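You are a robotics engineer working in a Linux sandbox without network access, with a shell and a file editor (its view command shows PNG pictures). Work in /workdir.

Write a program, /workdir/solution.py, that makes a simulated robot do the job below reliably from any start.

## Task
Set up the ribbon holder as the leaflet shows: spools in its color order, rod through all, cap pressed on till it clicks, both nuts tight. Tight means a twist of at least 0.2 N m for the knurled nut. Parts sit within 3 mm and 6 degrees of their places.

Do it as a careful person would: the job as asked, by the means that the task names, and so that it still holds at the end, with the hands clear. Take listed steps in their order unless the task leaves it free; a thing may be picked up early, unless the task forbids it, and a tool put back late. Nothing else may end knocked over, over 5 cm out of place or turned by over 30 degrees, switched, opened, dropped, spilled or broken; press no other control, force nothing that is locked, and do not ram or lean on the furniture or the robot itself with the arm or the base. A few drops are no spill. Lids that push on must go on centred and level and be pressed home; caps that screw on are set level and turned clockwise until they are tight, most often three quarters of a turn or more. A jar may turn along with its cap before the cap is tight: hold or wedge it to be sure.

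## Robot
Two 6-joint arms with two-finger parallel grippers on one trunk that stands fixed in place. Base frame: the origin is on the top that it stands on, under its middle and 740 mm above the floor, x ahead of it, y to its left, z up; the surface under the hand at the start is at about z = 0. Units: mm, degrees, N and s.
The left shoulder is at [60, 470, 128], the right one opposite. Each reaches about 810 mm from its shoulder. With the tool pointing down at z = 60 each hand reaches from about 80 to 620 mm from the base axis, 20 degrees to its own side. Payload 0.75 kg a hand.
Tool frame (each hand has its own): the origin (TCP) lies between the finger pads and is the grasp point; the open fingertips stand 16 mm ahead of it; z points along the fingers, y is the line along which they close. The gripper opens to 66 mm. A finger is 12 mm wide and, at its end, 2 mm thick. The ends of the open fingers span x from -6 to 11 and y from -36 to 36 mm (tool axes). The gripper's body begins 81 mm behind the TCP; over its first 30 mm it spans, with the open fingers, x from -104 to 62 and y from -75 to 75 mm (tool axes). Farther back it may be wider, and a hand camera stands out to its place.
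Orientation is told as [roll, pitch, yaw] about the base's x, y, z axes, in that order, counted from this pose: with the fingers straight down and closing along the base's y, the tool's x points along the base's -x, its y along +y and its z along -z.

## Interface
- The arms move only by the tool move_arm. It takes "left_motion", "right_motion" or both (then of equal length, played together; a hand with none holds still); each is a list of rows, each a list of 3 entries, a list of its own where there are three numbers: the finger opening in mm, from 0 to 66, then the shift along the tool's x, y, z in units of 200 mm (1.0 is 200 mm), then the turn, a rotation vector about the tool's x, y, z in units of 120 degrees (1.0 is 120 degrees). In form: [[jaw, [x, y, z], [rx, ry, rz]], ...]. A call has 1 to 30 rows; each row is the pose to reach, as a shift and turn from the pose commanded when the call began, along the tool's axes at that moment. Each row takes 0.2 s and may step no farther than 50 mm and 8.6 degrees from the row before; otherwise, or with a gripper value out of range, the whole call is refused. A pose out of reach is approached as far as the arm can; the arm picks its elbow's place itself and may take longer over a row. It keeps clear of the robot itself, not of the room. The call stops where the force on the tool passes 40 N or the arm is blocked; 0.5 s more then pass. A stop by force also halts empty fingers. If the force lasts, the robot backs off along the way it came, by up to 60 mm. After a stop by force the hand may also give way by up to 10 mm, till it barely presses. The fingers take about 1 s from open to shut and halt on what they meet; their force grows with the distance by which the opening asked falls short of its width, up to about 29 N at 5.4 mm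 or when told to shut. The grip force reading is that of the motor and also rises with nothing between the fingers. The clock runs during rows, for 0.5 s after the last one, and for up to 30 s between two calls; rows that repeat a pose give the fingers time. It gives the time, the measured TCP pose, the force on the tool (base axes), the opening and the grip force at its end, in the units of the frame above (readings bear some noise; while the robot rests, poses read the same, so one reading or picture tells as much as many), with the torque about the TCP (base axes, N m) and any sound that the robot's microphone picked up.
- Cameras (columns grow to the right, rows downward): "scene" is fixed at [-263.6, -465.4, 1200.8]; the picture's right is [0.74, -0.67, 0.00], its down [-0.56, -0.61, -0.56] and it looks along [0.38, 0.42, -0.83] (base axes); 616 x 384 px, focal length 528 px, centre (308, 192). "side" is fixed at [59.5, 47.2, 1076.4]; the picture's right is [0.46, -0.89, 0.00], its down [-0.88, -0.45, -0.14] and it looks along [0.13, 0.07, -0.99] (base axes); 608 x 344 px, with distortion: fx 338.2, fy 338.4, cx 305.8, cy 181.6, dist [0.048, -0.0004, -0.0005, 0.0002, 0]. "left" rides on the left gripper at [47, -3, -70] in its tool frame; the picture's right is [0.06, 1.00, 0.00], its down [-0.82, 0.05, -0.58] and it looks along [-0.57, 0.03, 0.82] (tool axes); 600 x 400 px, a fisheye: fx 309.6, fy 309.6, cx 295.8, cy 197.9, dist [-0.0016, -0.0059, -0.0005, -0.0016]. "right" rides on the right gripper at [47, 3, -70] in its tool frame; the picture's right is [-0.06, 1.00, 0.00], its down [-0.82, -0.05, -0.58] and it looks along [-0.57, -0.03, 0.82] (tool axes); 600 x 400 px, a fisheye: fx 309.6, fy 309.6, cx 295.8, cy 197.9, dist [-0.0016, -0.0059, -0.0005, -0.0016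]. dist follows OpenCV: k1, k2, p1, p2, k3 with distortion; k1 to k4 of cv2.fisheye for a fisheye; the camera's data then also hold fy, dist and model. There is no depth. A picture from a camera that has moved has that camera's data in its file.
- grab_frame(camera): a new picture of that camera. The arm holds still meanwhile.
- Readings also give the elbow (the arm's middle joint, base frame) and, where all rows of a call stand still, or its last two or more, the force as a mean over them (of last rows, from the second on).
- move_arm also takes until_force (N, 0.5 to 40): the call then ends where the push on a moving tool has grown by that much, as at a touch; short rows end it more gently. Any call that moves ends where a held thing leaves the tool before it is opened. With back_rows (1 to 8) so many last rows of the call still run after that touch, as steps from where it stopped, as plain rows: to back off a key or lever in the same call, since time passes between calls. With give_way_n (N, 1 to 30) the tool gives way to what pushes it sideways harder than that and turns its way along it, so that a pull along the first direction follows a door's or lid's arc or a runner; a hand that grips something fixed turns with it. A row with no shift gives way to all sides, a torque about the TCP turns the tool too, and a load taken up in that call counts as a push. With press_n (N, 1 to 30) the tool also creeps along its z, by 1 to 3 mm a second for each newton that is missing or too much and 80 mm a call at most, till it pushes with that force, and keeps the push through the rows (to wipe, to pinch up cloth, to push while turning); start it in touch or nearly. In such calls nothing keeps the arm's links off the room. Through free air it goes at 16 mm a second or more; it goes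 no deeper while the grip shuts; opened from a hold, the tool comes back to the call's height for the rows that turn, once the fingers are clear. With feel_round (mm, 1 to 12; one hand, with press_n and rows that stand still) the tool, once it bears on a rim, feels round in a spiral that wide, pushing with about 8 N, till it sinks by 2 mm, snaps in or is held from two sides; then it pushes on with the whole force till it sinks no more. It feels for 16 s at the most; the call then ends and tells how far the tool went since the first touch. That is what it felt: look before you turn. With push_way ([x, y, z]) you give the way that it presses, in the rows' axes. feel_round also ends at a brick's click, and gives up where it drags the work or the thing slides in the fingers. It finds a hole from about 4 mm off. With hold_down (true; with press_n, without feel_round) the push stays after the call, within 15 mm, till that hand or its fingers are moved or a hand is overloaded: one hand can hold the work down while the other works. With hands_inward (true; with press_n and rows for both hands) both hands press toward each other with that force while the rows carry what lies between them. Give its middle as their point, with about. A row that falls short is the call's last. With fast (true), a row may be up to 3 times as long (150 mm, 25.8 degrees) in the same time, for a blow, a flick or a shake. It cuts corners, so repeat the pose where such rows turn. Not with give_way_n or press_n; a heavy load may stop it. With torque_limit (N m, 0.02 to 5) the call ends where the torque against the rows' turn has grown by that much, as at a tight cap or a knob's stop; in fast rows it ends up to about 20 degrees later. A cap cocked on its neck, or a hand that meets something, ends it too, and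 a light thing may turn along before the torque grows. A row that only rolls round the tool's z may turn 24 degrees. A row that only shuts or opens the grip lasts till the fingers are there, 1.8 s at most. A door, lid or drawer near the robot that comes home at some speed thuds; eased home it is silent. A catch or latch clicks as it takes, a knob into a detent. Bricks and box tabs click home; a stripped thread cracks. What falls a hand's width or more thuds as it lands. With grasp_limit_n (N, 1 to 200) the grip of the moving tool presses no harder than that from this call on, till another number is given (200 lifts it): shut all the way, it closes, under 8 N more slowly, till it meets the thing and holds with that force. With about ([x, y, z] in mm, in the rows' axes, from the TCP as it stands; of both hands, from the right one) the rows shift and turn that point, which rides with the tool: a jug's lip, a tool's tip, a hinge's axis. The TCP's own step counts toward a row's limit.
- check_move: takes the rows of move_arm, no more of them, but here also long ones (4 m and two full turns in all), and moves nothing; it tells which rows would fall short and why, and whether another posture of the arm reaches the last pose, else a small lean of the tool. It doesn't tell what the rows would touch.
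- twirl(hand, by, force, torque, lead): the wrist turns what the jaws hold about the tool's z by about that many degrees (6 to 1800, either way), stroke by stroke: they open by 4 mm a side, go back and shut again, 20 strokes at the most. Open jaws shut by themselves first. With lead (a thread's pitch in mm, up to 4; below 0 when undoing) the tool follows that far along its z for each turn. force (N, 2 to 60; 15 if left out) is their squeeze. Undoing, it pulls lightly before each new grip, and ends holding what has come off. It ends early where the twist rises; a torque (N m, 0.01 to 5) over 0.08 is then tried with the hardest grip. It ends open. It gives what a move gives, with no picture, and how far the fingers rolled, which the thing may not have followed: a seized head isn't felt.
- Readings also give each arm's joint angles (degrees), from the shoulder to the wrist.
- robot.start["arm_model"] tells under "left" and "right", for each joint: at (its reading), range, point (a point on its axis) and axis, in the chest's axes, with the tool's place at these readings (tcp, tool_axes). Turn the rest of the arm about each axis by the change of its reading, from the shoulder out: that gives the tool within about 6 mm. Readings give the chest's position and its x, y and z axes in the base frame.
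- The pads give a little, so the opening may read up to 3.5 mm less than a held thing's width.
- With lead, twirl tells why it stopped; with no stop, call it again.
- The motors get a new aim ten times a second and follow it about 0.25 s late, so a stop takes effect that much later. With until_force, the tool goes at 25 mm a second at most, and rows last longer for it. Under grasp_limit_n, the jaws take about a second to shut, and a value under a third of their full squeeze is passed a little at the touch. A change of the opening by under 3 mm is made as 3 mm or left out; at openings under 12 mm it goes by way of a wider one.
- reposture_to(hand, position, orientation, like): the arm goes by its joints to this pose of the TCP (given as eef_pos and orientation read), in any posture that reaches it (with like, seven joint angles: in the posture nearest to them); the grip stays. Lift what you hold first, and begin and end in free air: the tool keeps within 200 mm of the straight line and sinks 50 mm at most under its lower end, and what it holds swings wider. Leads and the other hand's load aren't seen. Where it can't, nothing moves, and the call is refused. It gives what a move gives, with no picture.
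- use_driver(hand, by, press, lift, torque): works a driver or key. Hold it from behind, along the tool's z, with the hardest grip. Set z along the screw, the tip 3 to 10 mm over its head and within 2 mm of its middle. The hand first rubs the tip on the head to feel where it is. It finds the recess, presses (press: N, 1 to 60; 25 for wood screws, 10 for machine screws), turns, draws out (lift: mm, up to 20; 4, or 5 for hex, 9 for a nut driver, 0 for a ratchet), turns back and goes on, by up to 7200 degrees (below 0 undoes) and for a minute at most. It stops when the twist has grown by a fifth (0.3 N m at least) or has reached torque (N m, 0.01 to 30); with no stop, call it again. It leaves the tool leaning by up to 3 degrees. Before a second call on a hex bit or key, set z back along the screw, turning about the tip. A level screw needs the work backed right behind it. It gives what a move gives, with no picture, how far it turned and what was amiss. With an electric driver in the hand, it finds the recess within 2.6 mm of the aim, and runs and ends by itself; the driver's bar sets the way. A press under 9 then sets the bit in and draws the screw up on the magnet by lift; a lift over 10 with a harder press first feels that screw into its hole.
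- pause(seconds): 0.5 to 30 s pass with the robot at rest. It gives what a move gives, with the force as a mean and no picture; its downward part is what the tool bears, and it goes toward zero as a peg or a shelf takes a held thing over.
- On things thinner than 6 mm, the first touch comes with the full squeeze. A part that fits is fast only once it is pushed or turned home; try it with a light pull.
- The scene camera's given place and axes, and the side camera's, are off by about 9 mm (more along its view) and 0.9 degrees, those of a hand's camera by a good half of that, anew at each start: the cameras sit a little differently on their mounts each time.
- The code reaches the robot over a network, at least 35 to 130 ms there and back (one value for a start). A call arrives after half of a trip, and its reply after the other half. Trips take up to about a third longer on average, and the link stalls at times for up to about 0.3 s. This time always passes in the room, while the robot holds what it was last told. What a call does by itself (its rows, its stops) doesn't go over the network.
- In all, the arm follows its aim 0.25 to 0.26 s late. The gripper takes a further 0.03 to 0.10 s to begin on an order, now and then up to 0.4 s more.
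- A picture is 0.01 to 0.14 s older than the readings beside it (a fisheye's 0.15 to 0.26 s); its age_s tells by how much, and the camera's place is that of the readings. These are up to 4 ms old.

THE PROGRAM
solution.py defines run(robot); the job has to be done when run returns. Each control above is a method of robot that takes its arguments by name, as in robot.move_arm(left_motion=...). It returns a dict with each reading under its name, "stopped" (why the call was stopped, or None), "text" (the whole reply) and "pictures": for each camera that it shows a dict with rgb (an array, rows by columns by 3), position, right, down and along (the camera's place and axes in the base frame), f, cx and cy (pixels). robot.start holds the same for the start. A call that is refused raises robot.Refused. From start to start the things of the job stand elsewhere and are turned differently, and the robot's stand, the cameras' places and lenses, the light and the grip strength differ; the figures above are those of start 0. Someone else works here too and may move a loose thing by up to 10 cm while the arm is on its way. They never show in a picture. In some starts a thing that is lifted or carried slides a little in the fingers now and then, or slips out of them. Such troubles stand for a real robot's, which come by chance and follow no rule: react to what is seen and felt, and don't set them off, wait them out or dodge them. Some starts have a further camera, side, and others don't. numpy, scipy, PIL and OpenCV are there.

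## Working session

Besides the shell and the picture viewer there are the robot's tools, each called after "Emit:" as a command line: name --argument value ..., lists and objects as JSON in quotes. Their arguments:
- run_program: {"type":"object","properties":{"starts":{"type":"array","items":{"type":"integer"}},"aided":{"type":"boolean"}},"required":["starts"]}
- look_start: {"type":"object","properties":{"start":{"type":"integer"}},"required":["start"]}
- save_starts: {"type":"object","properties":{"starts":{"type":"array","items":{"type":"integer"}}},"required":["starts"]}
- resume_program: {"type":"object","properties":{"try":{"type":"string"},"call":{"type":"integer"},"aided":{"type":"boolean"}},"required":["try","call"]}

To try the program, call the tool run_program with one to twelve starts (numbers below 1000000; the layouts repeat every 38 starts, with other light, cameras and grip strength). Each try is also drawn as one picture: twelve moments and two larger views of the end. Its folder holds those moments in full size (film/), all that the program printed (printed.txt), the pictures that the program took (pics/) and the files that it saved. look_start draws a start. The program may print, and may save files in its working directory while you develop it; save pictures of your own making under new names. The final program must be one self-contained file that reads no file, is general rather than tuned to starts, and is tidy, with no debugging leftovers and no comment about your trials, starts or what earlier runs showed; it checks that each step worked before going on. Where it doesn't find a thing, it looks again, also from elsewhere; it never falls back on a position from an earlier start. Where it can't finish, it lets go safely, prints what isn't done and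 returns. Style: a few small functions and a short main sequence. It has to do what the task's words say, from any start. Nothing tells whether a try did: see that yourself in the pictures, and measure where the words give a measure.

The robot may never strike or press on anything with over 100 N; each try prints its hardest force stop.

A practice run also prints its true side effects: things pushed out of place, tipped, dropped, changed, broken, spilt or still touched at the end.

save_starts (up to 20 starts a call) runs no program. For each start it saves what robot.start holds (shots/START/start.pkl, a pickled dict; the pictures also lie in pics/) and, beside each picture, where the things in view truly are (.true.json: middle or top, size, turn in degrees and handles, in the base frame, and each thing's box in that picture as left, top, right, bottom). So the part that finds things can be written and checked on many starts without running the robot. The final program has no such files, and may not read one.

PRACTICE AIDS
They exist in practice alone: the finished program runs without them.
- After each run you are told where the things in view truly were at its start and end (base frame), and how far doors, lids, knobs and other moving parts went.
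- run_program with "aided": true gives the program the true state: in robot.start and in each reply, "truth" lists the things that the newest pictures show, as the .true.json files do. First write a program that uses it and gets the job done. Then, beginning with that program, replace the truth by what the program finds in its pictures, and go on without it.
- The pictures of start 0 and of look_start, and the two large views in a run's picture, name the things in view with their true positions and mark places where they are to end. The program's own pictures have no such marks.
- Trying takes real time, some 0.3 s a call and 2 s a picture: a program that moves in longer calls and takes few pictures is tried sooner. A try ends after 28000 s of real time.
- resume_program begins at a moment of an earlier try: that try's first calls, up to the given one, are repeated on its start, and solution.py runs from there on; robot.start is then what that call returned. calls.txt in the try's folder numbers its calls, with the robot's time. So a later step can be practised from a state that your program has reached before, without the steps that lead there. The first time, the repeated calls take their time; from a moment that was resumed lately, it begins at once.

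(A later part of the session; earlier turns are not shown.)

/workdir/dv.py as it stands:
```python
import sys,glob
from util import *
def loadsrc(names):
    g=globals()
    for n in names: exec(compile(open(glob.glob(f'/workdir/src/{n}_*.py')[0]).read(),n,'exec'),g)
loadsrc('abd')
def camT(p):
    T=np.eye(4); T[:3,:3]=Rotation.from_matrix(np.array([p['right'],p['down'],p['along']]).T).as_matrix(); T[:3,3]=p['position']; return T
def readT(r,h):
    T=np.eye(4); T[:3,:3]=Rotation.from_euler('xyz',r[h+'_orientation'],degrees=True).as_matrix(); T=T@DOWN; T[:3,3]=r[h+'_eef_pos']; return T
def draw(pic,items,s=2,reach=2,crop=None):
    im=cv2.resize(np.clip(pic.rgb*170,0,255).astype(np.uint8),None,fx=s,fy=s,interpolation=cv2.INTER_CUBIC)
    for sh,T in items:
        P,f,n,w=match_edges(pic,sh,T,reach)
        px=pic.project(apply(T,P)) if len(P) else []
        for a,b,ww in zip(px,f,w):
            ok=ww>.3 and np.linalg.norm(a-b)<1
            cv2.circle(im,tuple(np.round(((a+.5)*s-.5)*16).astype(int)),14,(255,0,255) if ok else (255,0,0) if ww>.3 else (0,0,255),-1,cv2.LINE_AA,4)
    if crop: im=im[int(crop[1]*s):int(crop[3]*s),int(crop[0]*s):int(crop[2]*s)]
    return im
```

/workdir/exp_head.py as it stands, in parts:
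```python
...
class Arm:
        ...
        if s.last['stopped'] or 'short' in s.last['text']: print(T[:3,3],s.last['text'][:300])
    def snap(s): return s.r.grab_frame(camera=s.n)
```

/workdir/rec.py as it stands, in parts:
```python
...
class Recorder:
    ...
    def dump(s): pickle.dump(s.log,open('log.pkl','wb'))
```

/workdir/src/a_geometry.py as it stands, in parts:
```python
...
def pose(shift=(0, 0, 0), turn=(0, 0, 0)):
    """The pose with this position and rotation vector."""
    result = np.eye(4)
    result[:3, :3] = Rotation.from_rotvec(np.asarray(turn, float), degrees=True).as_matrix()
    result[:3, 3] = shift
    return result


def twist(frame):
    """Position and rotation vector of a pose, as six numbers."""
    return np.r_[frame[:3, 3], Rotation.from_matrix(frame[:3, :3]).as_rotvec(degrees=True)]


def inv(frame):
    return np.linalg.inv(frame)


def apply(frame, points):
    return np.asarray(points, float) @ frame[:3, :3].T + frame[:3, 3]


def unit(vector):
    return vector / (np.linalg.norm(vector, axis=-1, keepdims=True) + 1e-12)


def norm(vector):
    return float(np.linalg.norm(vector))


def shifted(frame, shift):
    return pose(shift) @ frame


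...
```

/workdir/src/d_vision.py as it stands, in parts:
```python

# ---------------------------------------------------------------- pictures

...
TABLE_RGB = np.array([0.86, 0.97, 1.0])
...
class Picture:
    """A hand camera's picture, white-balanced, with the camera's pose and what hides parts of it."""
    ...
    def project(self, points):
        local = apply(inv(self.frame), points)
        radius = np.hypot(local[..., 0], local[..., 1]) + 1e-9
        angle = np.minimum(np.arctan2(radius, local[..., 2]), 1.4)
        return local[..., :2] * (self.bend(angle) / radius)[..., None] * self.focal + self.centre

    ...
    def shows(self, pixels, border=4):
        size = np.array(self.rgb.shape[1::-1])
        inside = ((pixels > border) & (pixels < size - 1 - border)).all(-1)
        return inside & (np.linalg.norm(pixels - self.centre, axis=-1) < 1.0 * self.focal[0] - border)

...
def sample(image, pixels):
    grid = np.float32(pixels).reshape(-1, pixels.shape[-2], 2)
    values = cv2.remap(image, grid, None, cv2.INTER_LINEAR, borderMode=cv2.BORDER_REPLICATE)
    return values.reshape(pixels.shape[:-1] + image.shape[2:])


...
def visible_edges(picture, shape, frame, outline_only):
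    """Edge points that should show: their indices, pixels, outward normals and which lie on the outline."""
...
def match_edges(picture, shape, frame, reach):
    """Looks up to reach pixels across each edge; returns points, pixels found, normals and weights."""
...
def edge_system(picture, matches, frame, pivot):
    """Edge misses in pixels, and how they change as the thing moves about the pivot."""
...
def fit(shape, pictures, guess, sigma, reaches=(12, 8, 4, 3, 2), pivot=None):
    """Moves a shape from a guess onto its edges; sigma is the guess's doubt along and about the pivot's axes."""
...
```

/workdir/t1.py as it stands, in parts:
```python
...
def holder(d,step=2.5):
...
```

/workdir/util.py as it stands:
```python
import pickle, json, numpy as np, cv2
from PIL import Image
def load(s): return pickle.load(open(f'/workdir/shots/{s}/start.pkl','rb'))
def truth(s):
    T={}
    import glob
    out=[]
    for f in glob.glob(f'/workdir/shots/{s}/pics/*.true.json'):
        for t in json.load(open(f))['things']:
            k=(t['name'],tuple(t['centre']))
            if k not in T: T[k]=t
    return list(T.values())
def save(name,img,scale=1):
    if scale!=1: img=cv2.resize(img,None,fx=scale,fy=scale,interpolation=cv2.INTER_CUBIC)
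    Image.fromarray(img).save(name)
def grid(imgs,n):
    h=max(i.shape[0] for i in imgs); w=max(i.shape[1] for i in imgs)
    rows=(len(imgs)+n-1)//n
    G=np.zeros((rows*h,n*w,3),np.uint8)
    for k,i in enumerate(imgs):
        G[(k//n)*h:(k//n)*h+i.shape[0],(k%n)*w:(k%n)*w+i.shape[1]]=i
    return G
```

Emit:
run_program --starts '[0,2,7]'

```text
start 0: the program ran to its end; ended at 175 s after 198 calls; force stops 0; side effects: none; picture: runs/004_start0/film.png
truly, at the start (base frame, mm): spool divider middle [158.0, 368.0, 27.0], turned -61.0 degrees; spool divider middle [174.0, 338.0, 27.0], turned -61.0 degrees; spool divider middle [191.0, 308.0, 27.0], turned -61.0 degrees; spool divider middle [207.0, 279.0, 27.0], turned -61.0 degrees; small ribbon spool middle [168.0, -135.0, 33.0], turned -160.0 degrees; small ribbon spool middle [112.0, 20.0, 33.0], turned -160.0 degrees; small ribbon spool middle [187.0, -186.0, 33.0], turned -160.0 degrees; small ribbon spool middle [131.0, -31.0, 33.0], turned -160.0 degrees; small ribbon spool middle [149.0, -83.0, 33.0], turned -160.0 degrees; spool rod middle [355.0, -167.0, 22.0], turned -158.0 degrees; guide bar middle [436.0, 134.0, 6.0], turned -96.0 degrees; rod cap middle [309.0, 354.0, 11.0], turned -156.0 degrees; knurled nut middle [468.0, 377.0, 7.0], turned 56.0 degrees; knurled nut middle [303.0, 461.0, 7.0], turned 140.0 degrees; divider block middle [183.0, 323.0, 8.0], turned -61.0 degrees; spool cradle middle [148.0, -83.0, 7.0], turned -70.0 degrees
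truly, at the end (base frame, mm): spool divider middle [158.0, 368.0, 27.0], turned -61.0 degrees; spool divider middle [174.0, 338.0, 27.0], turned -61.0 degrees; spool divider middle [191.0, 308.0, 27.0], turned -61.0 degrees; spool divider middle [207.0, 279.0, 27.0], turned -61.0 degrees; small ribbon spool middle [168.0, -135.0, 33.0], turned -160.0 degrees; small ribbon spool middle [112.0, 20.0, 33.0], turned -160.0 degrees; small ribbon spool middle [187.0, -186.0, 33.0], turned -160.0 degrees; small ribbon spool middle [131.0, -31.0, 33.0], turned -160.0 degrees; small ribbon spool middle [149.0, -83.0, 33.0], turned -160.0 degrees; spool rod middle [355.0, -167.0, 22.0], turned -158.0 degrees; guide bar middle [436.0, 134.0, 6.0], turned -96.0 degrees; rod cap middle [309.0, 354.0, 11.0], turned -156.0 degrees; knurled nut middle [468.0, 377.0, 7.0], turned 56.0 degrees; knurled nut middle [303.0, 461.0, 7.0], turned 140.0 degrees; rod rest middle [356.0, -169.0, 12.0], turned -68.0 degrees; spool cradle middle [148.0, -83.0, 7.0], turned -70.0 degrees

start 2: the program ran to its end; ended at 188 s after 198 calls; force stops 0; side effects: none; picture: runs/004_start2/film.png
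truly, at the start (base frame, mm): spool divider middle [223.0, 330.0, 27.0], turned -98.0 degrees; spool divider middle [218.0, 296.0, 27.0], turned -98.0 degrees; spool divider middle [213.0, 262.0, 27.0], turned -98.0 degrees; spool divider middle [208.0, 229.0, 27.0], turned -98.0 degrees; small ribbon spool middle [162.0, -263.0, 33.0], turned -171.0 degrees; small ribbon spool middle [137.0, -100.0, 33.0], turned -171.0 degrees; small ribbon spool middle [171.0, -317.0, 33.0], turned -171.0 degrees; small ribbon spool middle [145.0, -154.0, 33.0], turned -171.0 degrees; small ribbon spool middle [154.0, -209.0, 33.0], turned -171.0 degrees; spool rod middle [382.0, -214.0, 22.0], turned 175.0 degrees; guide bar middle [420.0, 71.0, 6.0], turned 78.0 degrees; rod cap middle [447.0, 261.0, 11.0], turned -171.0 degrees; knurled nut middle [474.0, 390.0, 7.0], turned -97.0 degrees; knurled nut middle [288.0, 389.0, 7.0], turned -45.0 degrees; rod rest middle [383.0, -216.0, 12.0], turned -95.0 degrees; leaflet middle [593.0, 44.0, 133.0], turned -95.0 degrees
truly, at the end (base frame, mm): spool divider middle [223.0, 330.0, 27.0], turned -98.0 degrees; spool divider middle [218.0, 296.0, 27.0], turned -98.0 degrees; spool divider middle [213.0, 262.0, 27.0], turned -98.0 degrees; spool divider middle [208.0, 229.0, 27.0], turned -98.0 degrees; small ribbon spool middle [162.0, -263.0, 33.0], turned -171.0 degrees; small ribbon spool middle [137.0, -100.0, 33.0], turned -171.0 degrees; small ribbon spool middle [171.0, -317.0, 33.0], turned -171.0 degrees; small ribbon spool middle [145.0, -154.0, 33.0], turned -171.0 degrees; small ribbon spool middle [154.0, -209.0, 33.0], turned -171.0 degrees; spool rod middle [382.0, -214.0, 22.0], turned 175.0 degrees; guide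 bar middle [420.0, 71.0, 6.0], turned 78.0 degrees; rod cap middle [447.0, 261.0, 11.0], turned -171.0 degrees; knurled nut middle [474.0, 390.0, 7.0], turned -97.0 degrees; knurled nut middle [288.0, 389.0, 7.0], turned -45.0 degrees; divider block middle [215.0, 279.0, 8.0], turned -98.0 degrees; rod rest middle [383.0, -216.0, 12.0], turned -95.0 degrees

start 7: the program ran to its end; ended at 177 s after 198 calls; force stops 0; side effects: none; picture: runs/004_start7/film.png
truly, at the start (base frame, mm): spool divider middle [177.0, 286.0, 27.0], turned -84.0 degrees; spool divider middle [180.0, 253.0, 27.0], turned -84.0 degrees; spool divider middle [184.0, 219.0, 27.0], turned -84.0 degrees; spool divider middle [187.0, 185.0, 27.0], turned -84.0 degrees; small ribbon spool middle [263.0, -266.0, 33.0], turned -169.0 degrees; small ribbon spool middle [232.0, -104.0, 33.0], turned -169.0 degrees; small ribbon spool middle [273.0, -320.0, 33.0], turned -169.0 degrees; small ribbon spool middle [242.0, -158.0, 33.0], turned -169.0 degrees; small ribbon spool middle [252.0, -212.0, 33.0], turned -169.0 degrees; spool rod middle [370.0, -149.0, 22.0], turned 172.0 degrees; guide bar middle [447.0, 149.0, 6.0], turned -87.0 degrees; rod cap middle [377.0, 344.0, 11.0], turned 160.0 degrees; knurled nut middle [406.0, 410.0, 7.0], turned -141.0 degrees; knurled nut middle [360.0, 470.0, 7.0], turned 110.0 degrees; rod rest middle [370.0, -151.0, 12.0], turned -98.0 degrees; spool cradle middle [251.0, -212.0, 7.0], turned -79.0 degrees
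truly, at the end (base frame, mm): spool divider middle [177.0, 286.0, 27.0], turned -84.0 degrees; spool divider middle [180.0, 253.0, 27.0], turned -84.0 degrees; spool divider middle [184.0, 219.0, 27.0], turned -84.0 degrees; spool divider middle [187.0, 185.0, 27.0], turned -84.0 degrees; small ribbon spool middle [263.0, -266.0, 33.0], turned -169.0 degrees; small ribbon spool middle [232.0, -104.0, 33.0], turned -169.0 degrees; small ribbon spool middle [273.0, -320.0, 33.0], turned -169.0 degrees; small ribbon spool middle [242.0, -158.0, 33.0], turned -169.0 degrees; small ribbon spool middle [252.0, -212.0, 33.0], turned -169.0 degrees; spool rod middle [370.0, -149.0, 22.0], turned 172.0 degrees; guide bar middle [447.0, 149.0, 6.0], turned -87.0 degrees; rod cap middle [377.0, 344.0, 11.0], turned 160.0 degrees; knurled nut middle [406.0, 410.0, 7.0], turned -141.0 degrees; knurled nut middle [360.0, 470.0, 7.0], turned 110.0 degrees; rod rest middle [370.0, -151.0, 12.0], turned -98.0 degrees; divider block middle [182.0, 236.0, 8.0], turned -84.0 degrees
```

```bash
cd /workdir; ls runs
```

```text
003_start0
004_start0
004_start2
004_start7
```

```bash
cd /workdir; cat >> src/d_vision.py <<'E'

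def seek(shape, picture, guess, span, stride, yaws=(0,)):
    """The level shift and turn of a guess, within span, whose outline best frames the shape's colour."""
    steps = np.arange(-span, span + 0.1, stride)
    shifts = np.array([[x, y, 0] for x in steps for y in steps])
    mask = cv2.GaussianBlur(picture.mask(shape.colour), (0, 0), 1.5)
    best, best_score = guess, 0.0
    for yaw in yaws:
        frame = pose(guess[:3, 3], Z * yaw) @ shifted(guess, -guess[:3, 3])
        index, _, normals, _ = visible_edges(picture, shape, frame, True)
        if len(index) < 8:
            continue
        some = slice(None, None, 1 + len(index) // 100)
        pixels = picture.project(apply(frame, shape.points[index[some]]) + shifts[:, None])
        contrast = sample(mask, pixels - 4 * normals[some]) - sample(mask, pixels + 4 * normals[some])
        score = (contrast * picture.shows(pixels)).mean(1)
        if score.max() > best_score:
            best, best_score = shifted(frame, shifts[score.argmax()]), score.max()
    return best

E
cat >> dv.py <<'E'
from scipy.spatial import cKDTree
def shots(run):
    L=pickle.load(open(f'/workdir/runs/{run}/log.pkl','rb')); out=[]; last=L[0][2]; tag=None
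    for name,kw,r in L[1:]:
        if name=='grab_frame':
            c=kw['camera']
            out.append(dict(cam=c,data=r['pictures'][c],reply=last,tag=kw['tag']))
        elif 'clock' in r: last=r
    return L[0][2],out
def gains_of(p):
    im=p['rgb'][10:140,60:540].reshape(-1,3).astype(float)+1
    hsv=cv2.cvtColor(np.float32(im[None]),cv2.COLOR_RGB2HSV)[0]
    ok=(hsv[:,1]<.35)&(hsv[:,2]>70)&(im[:,2]>.9*im[:,1])
    return TABLE_RGB/np.median(im[ok],0)
def fitdims(build,D,items,free,iters=6,reach=3,prior={},sig=(5,5,5,3,3,3),verbose=True):
    """items: list of [pictures,T]"""
    D=dict(D)
    for it in range(iters):
        S=build(D); disp=[]
        for k in free:
            S2=build({**D,k:D[k]+.01})
            key=lambda s:np.c_[s.points,s.faces.sum(1)*2]
            j=cKDTree(key(S2)).query(key(S))[1]; d=(S2.points[j]-S.points); d-=S.tangents*(d*S.tangents).sum(1,keepdims=True)
            d[np.linalg.norm(d,axis=1)>.05]=0
            disp.append(d/.01)
        disp=np.stack(disp,1); tree=cKDTree(S.points)
        A=np.zeros((len(free),)*2); b=np.zeros(len(free)); sh=[]; rs=[]
        for item in items:
            pics,T=item[:2]; sg=item[2] if len(item)>2 else sig
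            f=fit(S,pics,T,sg,(reach,2)); item[1]=T=f.frame; sh.append(f.share)
            Js=[];ms=[];ws=[]
            for p in pics:
                m=match_edges(p,S,T,reach)
                if not len(m[0]): continue
                miss,J=edge_system(p,m,T,T)
                Js.append(np.c_[J,(disp[tree.query(m[0])[1]]*J[:,None,:3]).sum(2)]); ms.append(miss); ws.append(m[3]/(1+(miss/(.35*reach))**2)**2)
            if not Js: continue
            J=np.vstack(Js);miss=np.concatenate(ms);w=np.concatenate(ws); rs.append(np.sqrt((w*miss**2).sum()/w.sum()))
            H=J.T@(J*w[:,None]); g=J.T@(w*miss); H[:6,:6]+=np.diag(1/np.square(sg))
            K=np.linalg.solve(H[:6,:6],H[:6,6:]); A+=H[6:,6:]-H[6:,:6]@K; b+=g[6:]-K.T@g[:6]
        A+=np.eye(len(free))*.5
        st=np.linalg.solve(A,b)
        for k,s in zip(free,st): D[k]=float(D[k]+s)
    if verbose: print({k:round(v,2) for k,v in D.items()},'share',np.mean(sh).round(3),'rms',np.mean(rs).round(3),'last step',np.abs(st).max().round(3))
    return D
E
cat > t2.py <<'E'
from dv import *
from t1 import holder,D
D.update(zw=62,ty=122,tz=2.5,tx0=-85,tx1=-65)
H=holder(D); ALL={}
for run,g in (('004_start0',(348,115)),('004_start2',(320,130)),('004_start7',(340,130))):
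    st,S=shots(run); G={c:gains_of([s for s in S if s['cam']==c][0]['data']) for c in ('left','right')}
    items=[]
    for s in S:
        if s['tag'][0]!='cal': continue
        p=Picture(s['data'],camT(s['data']),G[s['cam']])
        T=seek(H,p,pose((*g,0)),60,6,(-8,0,8))
        f=fit(H,[p],T,[8,8,8,3,3,3],(20,12,12,8,4,4,3,2))
        if f.share>.45: items.append([[p],f.frame])
        else: print('bad',s['cam'],twist(f.frame).round(1),round(f.share,2))
    print(run,len(items))
    D2=fitdims(holder,D,items,[k for k in D if k not in('Lh',)])
    print(np.median([twist(i[1]) for i in items[:20]],0).round(1),np.median([twist(i[1]) for i in items[-12:]],0).round(1))
    if run.endswith('0'): save('v/a.png',grid([draw(items[k][0][0],[(holder(D2),items[k][1])],1.5) for k in (1,5,9,30)],2))
E
python3 t2.py; python3 -c "
from dv import *
st,S=shots('004_start7')
save('v/b.png',grid([cv2.resize(np.clip(s['data']['rgb'][:300,100:500]*1.8,0,255).astype(np.uint8),None,fx=1.5,fy=1.5) for s in S[-3:]],3))"
```

```text
004_start0 40
{'Lh': 100, 'Li': 92.06, 'Wx': 41.62, 'xs': 34.84, 'xr': 25.96, 'zp': 9.07, 'zr': 23.05, 'zh': 37.73, 'xf': -97.09, 'p': 37.53, 'sw': 2.43, 'zw': 57.55, 'rw': 8.38, 'rh': 5.39, 'tx0': -86.2, 'tx1': -62.67, 'ty': 121.76, 'tz': 0.67} share 0.883 rms 0.228 last step 0.027
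[ 3.485e+02  1.098e+02  2.400e+00  8.000e-01 -1.000e-01  1.100e+00] [350.8  89.1  -5.9  -3.9   0.7  -0.6]
bad right [346.2 137.6   6.8  -2.9   0.9  -5.3] 0.35
bad right [ 3.527e+02  1.506e+02  1.000e+00 -2.000e-01 -7.000e-01 -4.200e+00] 0.35
bad right [ 3.528e+02  1.498e+02 -7.500e+00  2.000e-01  2.700e+00 -4.000e-01] 0.21
bad right [ 3.474e+02  1.446e+02  5.200e+00 -2.000e+00  1.000e-01 -5.500e+00] 0.35
004_start2 36
{'Lh': 100, 'Li': 92.06, 'Wx': 41.65, 'xs': 34.88, 'xr': 26.0, 'zp': 9.6, 'zr': 23.51, 'zh': 38.19, 'xf': -97.16, 'p': 37.55, 'sw': 2.45, 'zw': 58.04, 'rw': 8.34, 'rh': 5.42, 'tx0': -86.27, 'tx1': -62.72, 'ty': 121.94, 'tz': 0.9} share 0.873 rms 0.209 last step 0.072
[ 3.50e+02  9.63e+01  6.80e+00 -2.00e-01 -3.60e+00 -2.00e+00] [343.1 119.8  14.9   2.8   1.4  -2.5]
bad left [337.1 116.9   4.5  -0.7   0.4   1.8] 0.43
bad left [334.7  90.6  -4.2  -1.4   5.1   0.7] 0.35
004_start7 38
{'Lh': 100, 'Li': 92.01, 'Wx': 41.6, 'xs': 34.72, 'xr': 25.91, 'zp': 9.07, 'zr': 22.98, 'zh': 37.7, 'xf': -97.05, 'p': 37.53, 'sw': 2.35, 'zw': 57.46, 'rw': 8.44, 'rh': 5.33, 'tx0': -86.25, 'tx1': -62.64, 'ty': 121.64, 'tz': 0.67} share 0.864 rms 0.232 last step 0.02
[332.5 109.9  14.4  -1.5   4.5   1.3] [350.   90.9   2.2  -4.5  -3.6   3.5]
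```

View /workdir/v/a.png

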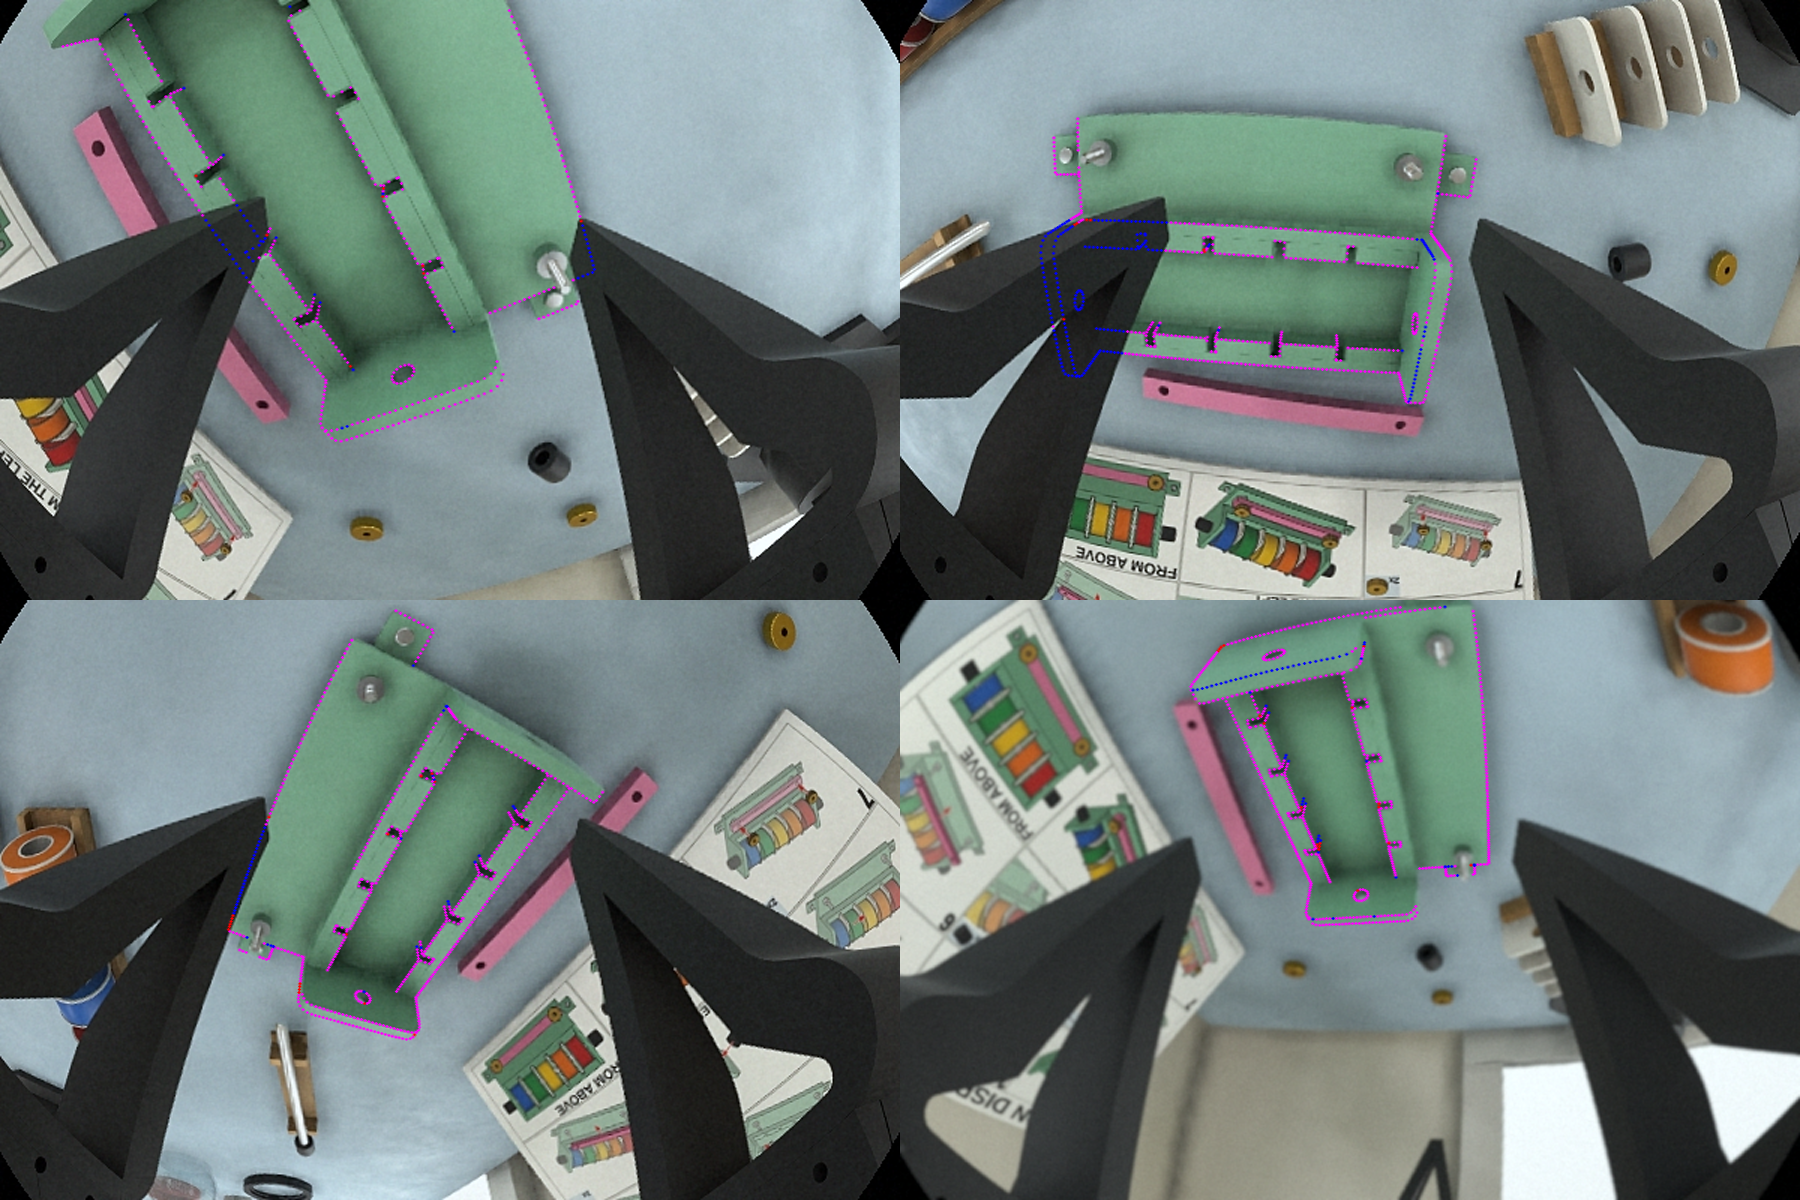

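View /workdir/v/b.png

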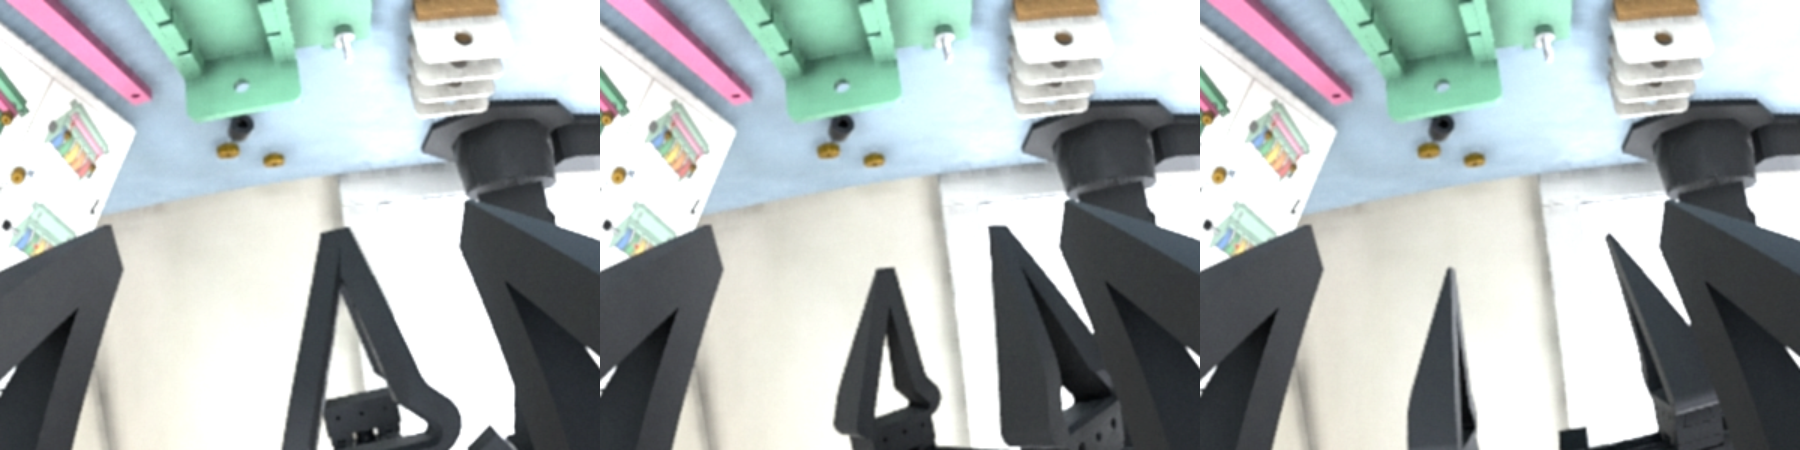

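```bash
cd /workdir; cat > t3.py <<'E'
from dv import *
from t1 import holder
np.set_printoptions(suppress=True,linewidth=200,precision=2)
D=dict(Lh=101,Li=93,Wx=42.05,xs=35.15,xr=26.2,zp=10,zr=24.1,zh=39,xf=-98.1,p=37.92,sw=2.45,zw=59,rw=8.4,rh=5.45,tx0=-87.1,tx1=-63.3,ty=123,tz=1.5)
H=holder(D); OUT={}
for run,g in (('004_start0',(348,105)),('004_start2',(348,105)),('004_start7',(340,100))):
    st,S=shots(run); G={c:gains_of([s for s in S if s['cam']==c][0]['data']) for c in ('left','right')}
    out=[]; last={}
    for s in S:
        if s['tag'][0]=='finger': continue
        p=Picture(s['data'],camT(s['data']),G[s['cam']])
        F=[fit(H,[p],T,[8,8,8,3,3,3],(20,12,12,8,4,4,3,2,2)) for T in [seek(H,p,pose((*g,0)),60,6,(-8,0,8))]+([last[s['cam']]] if s['cam'] in last else [])]
        f=max(F,key=lambda f:f.share)
        if f.share>.55:
            last[s['cam']]=f.frame
            out.append(dict(cam=s['cam'],tag=s['tag'][0],cmd=s['tag'][1],read=readT(s['reply'],s['cam']),q=s['reply'][s['cam']+'_joint angles'],F=s['reply'][s['cam']+'_force'],M=s['reply'][s['cam']+'_ft_torque'],camread=p.frame,camH=inv(f.frame)@p.frame,info=f.information))
    OUT[run]=(st['arm_model'],out)
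pickle.dump(OUT,open('cal.pkl','wb'))
model,out=OUT['004_start2']
for c in ('left','right'): print(np.mean([twist(inv(o['read'])@o['camread']) for o in out if o['cam']==c],0),np.std([twist(inv(o['read'])@o['camread']) for o in out if o['cam']==c],0))
S=[o for o in out if o['tag'] in('step','wait')]
for o in S:
    print(o['cmd'][:3,3],'read',o['read'][:3,3]-S[0]['cmd'][:3,3],'true-read',(o['camH'][:3,3]-S[0]['camH'][:3,3])-(o['camread'][:3,3]-S[0]['camread'][:3,3]),np.array(o['q'])[[0,1,3,4,5,6]],o['F'])
E
python3 t3.py
```

```text
[ 47.48  -3.29 -70.16 -28.13 -26.39  83.63] [0.34 0.36 0.19 0.05 0.05 0.04]
[ 46.58   3.29 -71.21 -26.94 -28.52  90.24] [0.38 0.63 0.19 0.03 0.08 0.06]
[310. 130. 110.] read [-0.5 -2.2 -8.7] true-read [0. 0. 0.] [54.1 16.9 91.9 -0.3 72.6 54. ] [4.6, -8.4, 1.2]
[311.5 130.  110. ] read [ 0.5 -0.9 -8.8] true-read [-0.88  0.81 -0.18] [53.8 16.8 92.  -0.2 72.5 53.6] [2.5, -5.5, -1.2]
[313. 130. 110.] read [ 1.  -0.3 -8.7] true-read [-0.64  0.69 -0.46] [53.6 16.8 92.  -0.2 72.5 53.5] [0.9, -1.4, -1.9]
[314.5 130.  110. ] read [ 2.3  0.2 -8.4] true-read [-0.66  0.82 -0.42] [53.5 16.8 92.  -0.2 72.5 53.3] [-0.4, 0.1, -2.1]
[316. 130. 110.] read [ 3.5  1.1 -8.1] true-read [-0.98  0.8  -0.06] [53.3 16.8 92.  -0.1 72.5 53.1] [-0.9, 0.3, -1.8]
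[317.5 130.  110. ] read [ 5.1  1.2 -7.1] true-read [-0.54  0.88 -0.19] [53.1 16.8 91.8 -0.1 72.5 52.9] [-2.3, 2.2, -2.9]
[319. 130. 110.] read [ 6.6  0.9 -5.9] true-read [-0.72  0.74 -0.53] [52.9 16.7 91.6 -0.1 72.5 52.7] [-3.2, 3.2, -4.5]
[317.5 130.  110. ] read [ 7.3  0.5 -5.3] true-read [-0.49  0.92 -0.37] [52.9 16.7 91.5 -0.1 72.5 52.7] [0.3, 0.5, -1.8]
[316. 130. 110.] read [ 7.3  0.4 -5.2] true-read [-0.67  1.16 -0.11] [52.9 16.7 91.5 -0.1 72.6 52.7] [1.8, -1.5, -0.1]
[314.5 130.  110. ] read [ 6.5  0.1 -5.1] true-read [-0.06  1.33 -0.15] [53.  16.7 91.5 -0.1 72.6 52.9] [4.5, -5.5, 0.1]
[313. 130. 110.] read [ 5.6 -0.1 -5.5] true-read [-0.39  1.1  -0.04] [53.1 16.7 91.6 -0.1 72.6 53. ] [5.3, -6.2, 2.0]
[311.5 130.  110. ] read [ 3.6  0.2 -7.4] true-read [-0.54  0.93 -0.37] [53.3 16.7 91.9 -0.1 72.4 53.2] [5.7, -5.3, 1.6]
[310. 130. 110.] read [ 2.2  0.  -7.8] true-read [-0.47  0.97 -0.24] [53.5 16.7 92.1 -0.1 72.3 53.4] [6.0, -6.6, 0.5]
[308.5 130.  110. ] read [ 0.8  0.1 -8.5] true-read [-0.56  0.71 -0.43] [53.7 16.7 92.3 -0.1 72.3 53.5] [5.7, -7.6, 1.2]
[307. 130. 110.] read [-0.6  0.  -9.6] true-read [-0.67  0.86  0.04] [53.8 16.6 92.5 -0.1 72.3 53.7] [6.6, -8.2, 0.9]
[305.5 130.  110. ] read [-2.2 -0.2 -8.9] true-read [-0.58  0.78 -0.32] [54.  16.4 92.7 -0.1 72.2 53.8] [6.6, -7.5, 0.3]
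[304. 130. 110.] read [-3.8 -0.3 -9.7] true-read [-0.28  0.66 -0.66] [54.2 16.3 93.  -0.1 72.1 54. ] [6.5, -8.0, -0.4]
[304.  131.5 110. ] read [ -5.1   1.2 -10. ] true-read [-0.57  0.51 -0.07] [54.2 16.  93.5 -0.1 71.9 54. ] [5.8, -7.1, 0.5]
[304. 133. 110.] read [-6.   2.3 -9.7] true-read [-0.85  0.73 -0.32] [54.2 15.7 93.9 -0.1 71.8 54. ] [6.4, -8.2, 0.6]
[304.  134.5 110. ] read [ -6.3   2.9 -10.1] true-read [-0.73  0.97 -0.33] [54.2 15.6 94.1 -0.1 71.6 54. ] [5.0, -8.2, 0.9]
[304. 136. 110.] read [-5.8  4.4 -9.3] true-read [-0.74  0.74 -0.21] [54.  15.4 94.3 -0.1 71.6 53.8] [5.7, -8.4, 0.4]
[304.  137.5 110. ] read [-6.2  6.3 -9.2] true-read [-0.97  0.33 -0.3 ] [53.9 15.1 94.8 -0.1 71.4 53.7] [5.2, -7.3, 0.8]
[304. 139. 110.] read [-5.6  7.6 -9.2] true-read [-1.25  0.21 -0.45] [53.7 14.9 95.  -0.1 71.4 53.5] [5.6, -7.9, 0.4]
[304.  137.5 110. ] read [-5.6  7.8 -9.2] true-read [-0.93  0.47 -0.38] [53.7 14.9 95.  -0.1 71.3 53.5] [3.9, -4.9, -1.1]
[304. 136. 110.] read [-5.6  7.8 -9. ] true-read [-0.98  0.5  -0.39] [53.7 14.9 95.  -0.1 71.3 53.5] [1.6, -0.7, -1.7]
[304.  134.5 110. ] read [-5.8  7.5 -8.8] true-read [-0.96  0.53 -0.45] [53.8 14.9 95.  -0.1 71.3 53.6] [-0.7, 2.0, -3.3]
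[304. 133. 110.] read [-5.2  6.5 -7.9] true-read [-0.73  0.85 -0.29] [53.8 14.8 94.8 -0.1 71.4 53.6] [-2.0, 3.2, -3.6]
[304.  131.5 110. ] read [-5.6  4.4 -6.1] true-read [-0.76  1.   -0.23] [54.  14.8 94.5 -0.1 71.4 53.8] [-2.8, 4.8, -3.4]
[304. 130. 110.] read [-6.2  3.1 -4.9] true-read [-0.45  0.83 -0.36] [54.2 14.8 94.2 -0.1 71.5 54. ] [-2.4, 5.1, -3.1]
[304.  128.5 110. ] read [-5.6  1.6 -3.2] true-read [-0.68  0.92 -0.32] [54.2 14.8 93.8 -0.1 71.7 54. ] [-3.7, 5.8, -2.6]
[304. 127. 110.] read [-6.4 -0.4 -1.9] true-read [-0.3   1.41 -0.4 ] [54.4 14.8 93.6 -0.1 71.8 54.3] [-4.1, 6.4, -3.9]
[304.  125.5 110. ] read [-5.5 -2.5  1.1] true-read [-0.71  1.26 -0.17] [54.5 14.9 93.  -0.1 72.  54.3] [-3.7, 8.3, -1.6]
[304. 124. 110.] read [-5.2 -3.9  0.4] true-read [-0.5   1.36  0.05] [54.6 15.2 92.6 -0.1 72.1 54.5] [-5.2, 7.8, -2.4]
[304.  124.  111.5] read [-5.7 -3.8  0.5] true-read [-0.52  1.14 -0.05] [54.7 15.2 92.5 -0.1 72.3 54.5] [-4.5, 6.9, -2.3]
[304. 124. 113.] read [-5.9 -3.6  0.8] true-read [-0.5   0.94 -0.52] [54.7 15.3 92.4 -0.1 72.5 54.5] [-4.8, 6.6, -2.6]
[304.  124.  114.5] read [-6.  -4.   1.7] true-read [-0.66  1.06 -0.35] [54.7 15.3 92.3 -0.1 72.7 54.5] [-3.9, 6.1, -2.7]
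[304. 124. 116.] read [-6.3 -3.8  2. ] true-read [-0.72  1.08 -0.38] [54.7 15.3 92.2 -0.1 72.9 54.5] [-3.3, 4.7, -2.1]
[304.  124.  117.5] read [-6.  -3.8  3.3] true-read [-0.5   1.02 -0.24] [54.7 15.3 91.9 -0.1 73.2 54.5] [-3.2, 6.1, -2.3]
[304. 124. 119.] read [-6.3 -3.5  3.6] true-read [-0.56  0.84 -0.19] [54.7 15.3 91.9 -0.1 73.4 54.5] [-2.3, 5.2, -3.5]
[304.  124.  117.5] read [-6.2 -3.7  3.8] true-read [-0.58  0.83 -0.24] [54.7 15.3 91.8 -0.1 73.4 54.5] [-1.8, 2.2, -1.7]
[304. 124. 116.] read [-6.  -4.1  3.8] true-read [-0.59  0.49 -0.19] [54.7 15.3 91.8 -0.1 73.4 54.5] [-0.3, -0.3, 0.2]
[304.  124.  114.5] read [-5.7 -4.8  3.9] true-read [-0.77  1.04 -0.39] [54.7 15.3 91.8 -0.1 73.1 54.5] [0.6, -0.3, 1.4]
[304. 124. 113.] read [-5.1 -5.6  3.8] true-read [-0.48  1.08 -0.3 ] [54.7 15.3 91.8 -0.1 72.9 54.5] [2.0, -0.2, 2.3]
[304.  124.  111.5] read [-4.9 -5.9  3.7] true-read [-0.48  1.04 -0.35] [54.7 15.3 91.8 -0.1 72.7 54.5] [0.8, -0.8, 2.0]
[304. 124. 110.] read [-4.8 -6.   3.2] true-read [-0.6   0.61 -0.22] [54.7 15.3 91.9 -0.1 72.6 54.5] [0.3, -0.4, 2.4]
[304.  124.  108.5] read [-4.4 -6.6  3.3] true-read [-0.72  0.89 -0.33] [54.7 15.3 91.9 -0.1 72.3 54.5] [2.3, -1.5, 3.4]
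[304. 124. 107.] read [-3.9 -7.3  2.3] true-read [-0.74  0.94  0.04] [54.7 15.4 92.  -0.1 72.  54.5] [1.3, -1.0, 3.7]
[304.  124.  105.5] read [-4.1 -7.4  1.5] true-read [-0.7   0.97 -0.14] [54.7 15.4 92.1 -0.1 71.8 54.5] [1.7, -1.9, 3.1]
[304. 124. 104.] read [-4.2 -7.4 -0.5] true-read [-0.77  0.8   0.22] [54.7 15.5 92.4 -0.1 71.5 54.5] [1.7, -0.6, 3.8]
[304. 124. 104.] read [-4.4 -7.2 -1.1] true-read [-0.68  0.77 -0.28] [54.8 15.5 92.4 -0.1 71.4 54.5] [1.0, -0.8, 3.0]
[304. 124. 104.] read [-4.6 -7.2 -1.7] true-read [-0.68  0.74 -0.26] [54.8 15.6 92.5 -0.1 71.4 54.6] [1.4, -0.4, 3.3]
[304. 124. 104.] read [-4.9 -7.  -2.2] true-read [-0.61  1.01  0.05] [54.8 15.6 92.6 -0.1 71.4 54.6] [0.1, -1.1, 2.2]
[304. 124. 104.] read [-5.1 -6.7 -2.6] true-read [-0.62  0.96  0.02] [54.8 15.6 92.6 -0.1 71.4 54.6] [1.2, -1.1, 1.8]
```

```bash
cd /workdir; cat > t4.py <<'E'
from dv import *
np.set_printoptions(suppress=True,linewidth=200,precision=2)
OUT=pickle.load(open('cal.pkl','rb'))
J=[0,1,3,4,5,6]
def chain(m,q):
    T=pose((0,0,128)); fr=[]
    for a,p,d in zip(np.array(m['axis'])[J],np.array(m['point'])[J],np.array(q)-np.array(m['at'])[J]):
        T=T@pose(p,unit(a)*d)@pose(-p); fr.append((T[:3,:3]@unit(a),apply(T,p)))
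    E=np.eye(4); E[:3,:3]=Rotation.from_matrix(np.array(m['tool_axes']).T).as_matrix(); E[:3,3]=m['tcp']
    return T@E,fr
def grav(fr,T):
    el=fr[2][1]; wr=fr[4][1]; pts=[((fr[1][1]+el)/2,1,1.),((el+wr)/2,2,1.2),(wr+T[:3,2]*90,5,1.0)]
    return np.array([sum(a@np.cross((c-p)/1000,-Z*9.8*m) for c,k,m in pts if k>=j) for j,(a,p) in enumerate(fr)])
if __name__=='__main__':
  for run,(model,out) in OUT.items():
    for c in ('left','right'):
        O=[o for o in out if o['cam']==c]; m=model[c]
        e=np.array([twist(inv(chain(m,np.array(o['q'])[J])[0])@o['read']) for o in O]); print(run,c,'fk-read',e.mean(0),e.std(0))
    O=[o for o in out if o['tag']=='cal']
    for o in O:
        m=model[o['cam']]; o['qq']=q=np.array(o['q'])[J]; T,fr=chain(m,q); o['g']=grav(fr,T)
        o['qc']=least_squares(lambda q:twist(inv(chain(m,q)[0])@o['cmd']),q).x
        o['qr']=least_squares(lambda q:twist(inv(chain(m,q)[0])@o['read'])*[1,1,1,5,5,5],q).x
    MN={c:pose((47,s*3,-70))@np.block([[Rotation.from_matrix(np.array([[.059*-s,.998,0],[-.82,.048*-s,-.573],[-.572,.034*-s,.82]]).T).as_matrix(),np.zeros((3,1))],[np.array([[0,0,0,1]])]]) for c,s in (('left',-1),('right',1))}
    for mode in ('off','off+flex','off+flex+lash'):
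        def res(x,show=False):
            Hh=pose((x[0],x[1],0),(0,0,x[2])); r=[]
            for o in O:
                p=x[4:28] if o['cam']=='left' else x[28:52]
                q=o['qr']+p[:6]
                if 'flex' in mode: q=q+p[12:18]*o['g']
                if 'lash' in mode: q=q+p[18:24]*np.tanh((o['qc']-o['qr'])/.1)
                C=o['camH'].copy(); C[:3,3]*=1+x[3]/100
                r.append(twist(inv(chain(model[o['cam']],q)[0]@pose(p[6:9],p[9:12])@MN[o['cam']])@Hh@C))
            r=np.array(r)
            if show:
                print(mode,'holder',x[:4],'rms',r[:22].std(0),r[-12:].std(0))
                for p in (x[4:28],x[28:52]): print('   off',p[:6],'mount',p[6:12],'flex',p[12:18],'lash',p[18:])
            return np.r_[(r/[.5,.5,.5,.15,.15,.15]).ravel(),x[4:]/np.tile([3]*6+[4]*3+[.5]*3+[.5]*6+[.3]*6,2)]
        s=least_squares(res,np.r_[345,110,0,0,np.zeros(48)]); res(s.x,True)
E
python3 t4.py
```

```text
004_start0 left fk-read [ 0.05  0.   -0.02  0.01  0.01 -0.01] [0.22 0.24 0.24 0.04 0.05 0.05]
004_start0 right fk-read [-0.    0.09  0.15  0.03 -0.    0.01] [0.28 0.22 0.32 0.05 0.05 0.06]
off holder [350.64 112.29   0.57   0.45] rms [0.33 0.25 0.41 0.11 0.12 0.17] [0.58 0.41 0.27 0.1  0.11 0.16]
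   off [-0.65 -0.29  0.3   0.65 -0.48 -1.26] mount [-0.64  5.99 -1.34  0.18 -0.47  0.04] flex [-0. -0.  0.  0.  0.  0.] lash [-0. -0.  0. -0. -0.  0.]
   off [ 0.12 -1.19  0.68  1.89 -2.87 -1.68] mount [ 1.05 -2.57  7.18 -0.36  0.09 -0.05] flex [0. 0. 0. 0. 0. 0.] lash [0. 0. 0. 0. 0. 0.]
off+flex holder [350.13 112.1    0.54   0.49] rms [0.34 0.25 0.39 0.1  0.11 0.17] [0.57 0.37 0.27 0.09 0.12 0.14]
   off [-0.58 -0.46  0.31  0.65 -0.44 -1.22] mount [-0.64  5.98 -1.08  0.18 -0.47  0.03] flex [ 0.    0.02 -0.    0.4  -0.02  0.  ] lash [-0. -0. -0.  0.  0.  0.]
   off [ 0.16 -1.79  0.26  1.91 -2.92 -1.6 ] mount [ 1.11 -2.61  7.92 -0.34  0.11 -0.04] flex [-0.    0.05  0.11  0.64  0.22 -0.  ] lash [0. 0. 0. 0. 0. 0.]
off+flex+lash holder [349.95 111.97   0.48   0.49] rms [0.34 0.26 0.31 0.11 0.1  0.16] [0.48 0.35 0.28 0.11 0.12 0.11]
   off [-0.56 -0.64  0.52  0.63 -0.46 -1.27] mount [-0.64  6.   -1.23  0.18 -0.47  0.04] flex [ 0.    0.04 -0.04  0.42 -0.05  0.  ] lash [-0.01 -0.04 -0.01  0.02 -0.   -0.04]
   off [ 0.21 -1.78  0.1   1.83 -2.95 -1.46] mount [ 1.18 -2.65  7.45 -0.35  0.11 -0.04] flex [ 0.    0.05  0.15  0.49  0.01 -0.  ] lash [-0.03 -0.02 -0.05 -0.09 -0.06 -0.09]
004_start2 left fk-read [-0.03 -0.01 -0.02  0.01  0.   -0.  ] [0.24 0.24 0.29 0.06 0.04 0.04]
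004_start2 right fk-read [ 0.   -0.05 -0.1  -0.   -0.   -0.  ] [0.29 0.3  0.23 0.04 0.04 0.05]
off holder [338.69 107.04  -0.04  -0.07] rms [0.23 0.29 0.21 0.08 0.06 0.05] [0.22 0.26 0.16 0.06 0.05 0.05]
   off [-0.81  0.09  0.39  3.    1.8   0.67] mount [-7.88  3.62 -1.39 -0.3  -0.39 -0.02] flex [-0. -0. -0. -0.  0. -0.] lash [ 0. -0. -0. -0. -0. -0.]
   off [ 0.62 -0.54  0.88 -1.67  1.86 -1.39] mount [-1.07 -2.88  1.95  0.24 -0.67 -0.04] flex [0. 0. 0. 0. 0. 0.] lash [0. 0. 0. 0. 0. 0.]
off+flex holder [338.68 106.97  -0.05  -0.08] rms [0.24 0.29 0.21 0.08 0.06 0.05] [0.22 0.26 0.15 0.06 0.05 0.05]
   off [-0.8   0.12  0.48  3.    1.79  0.66] mount [-7.88  3.62 -1.44 -0.3  -0.39 -0.02] flex [ 0.   -0.   -0.02 -0.09  0.01 -0.  ] lash [ 0.  0. -0.  0.  0.  0.]
   off [ 0.62 -0.38  0.44 -1.66  1.9  -1.37] mount [-1.06 -2.89  1.86  0.24 -0.67 -0.04] flex [-0.   -0.02  0.09  0.21 -0.2   0.  ] lash [0. 0. 0. 0. 0. 0.]
off+flex+lash holder [338.59 106.86  -0.07  -0.04] rms [0.24 0.3  0.16 0.08 0.06 0.05] [0.22 0.25 0.14 0.06 0.05 0.05]
   off [-0.78  0.04  0.54  2.98  1.8   0.66] mount [-7.88  3.63 -1.52 -0.3  -0.4  -0.02] flex [ 0.    0.01 -0.04 -0.06  0.04  0.  ] lash [ 0.   -0.02  0.    0.02  0.01  0.01]
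   off [ 0.64 -0.49  0.63 -1.64  1.9  -1.34] mount [-1.09 -2.94  1.94  0.24 -0.67 -0.04] flex [-0.   -0.01  0.06  0.09 -0.19  0.  ] lash [ 0.01 -0.01 -0.02 -0.04  0.   -0.  ]
004_start7 left fk-read [ 0.02 -0.13 -0.04  0.   -0.   -0.  ] [0.24 0.24 0.28 0.05 0.05 0.05]
004_start7 right fk-read [-0.01  0.15  0.03 -0.01  0.02 -0.03] [0.27 0.23 0.24 0.05 0.03 0.06]
off holder [355.16 113.09   0.02   0.35] rms [0.33 0.43 0.3  0.1  0.09 0.1 ] [0.29 0.62 0.28 0.1  0.08 0.11]
   off [ 1.34  0.42  0.01 -4.54 -1.91  1.2 ] mount [-4.71  0.85  8.98 -0.43 -0.45 -0.03] flex [ 0.  0.  0. -0.  0. -0.] lash [-0.  0. -0. -0. -0. -0.]
   off [-1.56 -0.33  0.11  4.53 -1.76  1.28] mount [-4.83  0.63 10.04 -0.78 -0.11  0.04] flex [0. 0. 0. 0. 0. 0.] lash [0. 0. 0. 0. 0. 0.]
off+flex holder [355.13 112.93   0.01   0.34] rms [0.33 0.43 0.3  0.1  0.09 0.1 ] [0.26 0.61 0.27 0.1  0.08 0.1 ]
   off [ 1.36  0.45 -0.24 -4.54 -1.9   1.21] mount [-4.71  0.84  9.01 -0.43 -0.45 -0.03] flex [-0.   -0.    0.05 -0.06  0.07 -0.  ] lash [-0.  0.  0. -0.  0. -0.]
   off [-1.58 -0.5   1.03  4.56 -1.8   1.27] mount [-4.8   0.65 10.39 -0.78 -0.11  0.04] flex [ 0.    0.01 -0.18  0.41  0.19 -0.  ] lash [0. 0. 0. 0. 0. 0.]
off+flex+lash holder [354.81 112.57  -0.03   0.27] rms [0.33 0.41 0.28 0.11 0.09 0.1 ] [0.26 0.52 0.3  0.11 0.08 0.09]
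   off [ 1.42  0.49 -0.07 -4.44 -1.92  1.22] mount [-4.75  0.8   9.05 -0.42 -0.45 -0.03] flex [ 0.   -0.    0.01 -0.02 -0.08 -0.  ] lash [-0.   -0.01 -0.02 -0.12 -0.04 -0.04]
   off [-1.55 -0.55  0.79  4.64 -1.82  1.32] mount [-4.99  0.68 10.77 -0.79 -0.14  0.04] flex [ 0.    0.   -0.1   0.24  0.18 -0.  ] lash [ 0.02  0.01 -0.03 -0.14 -0.03 -0.05]
```

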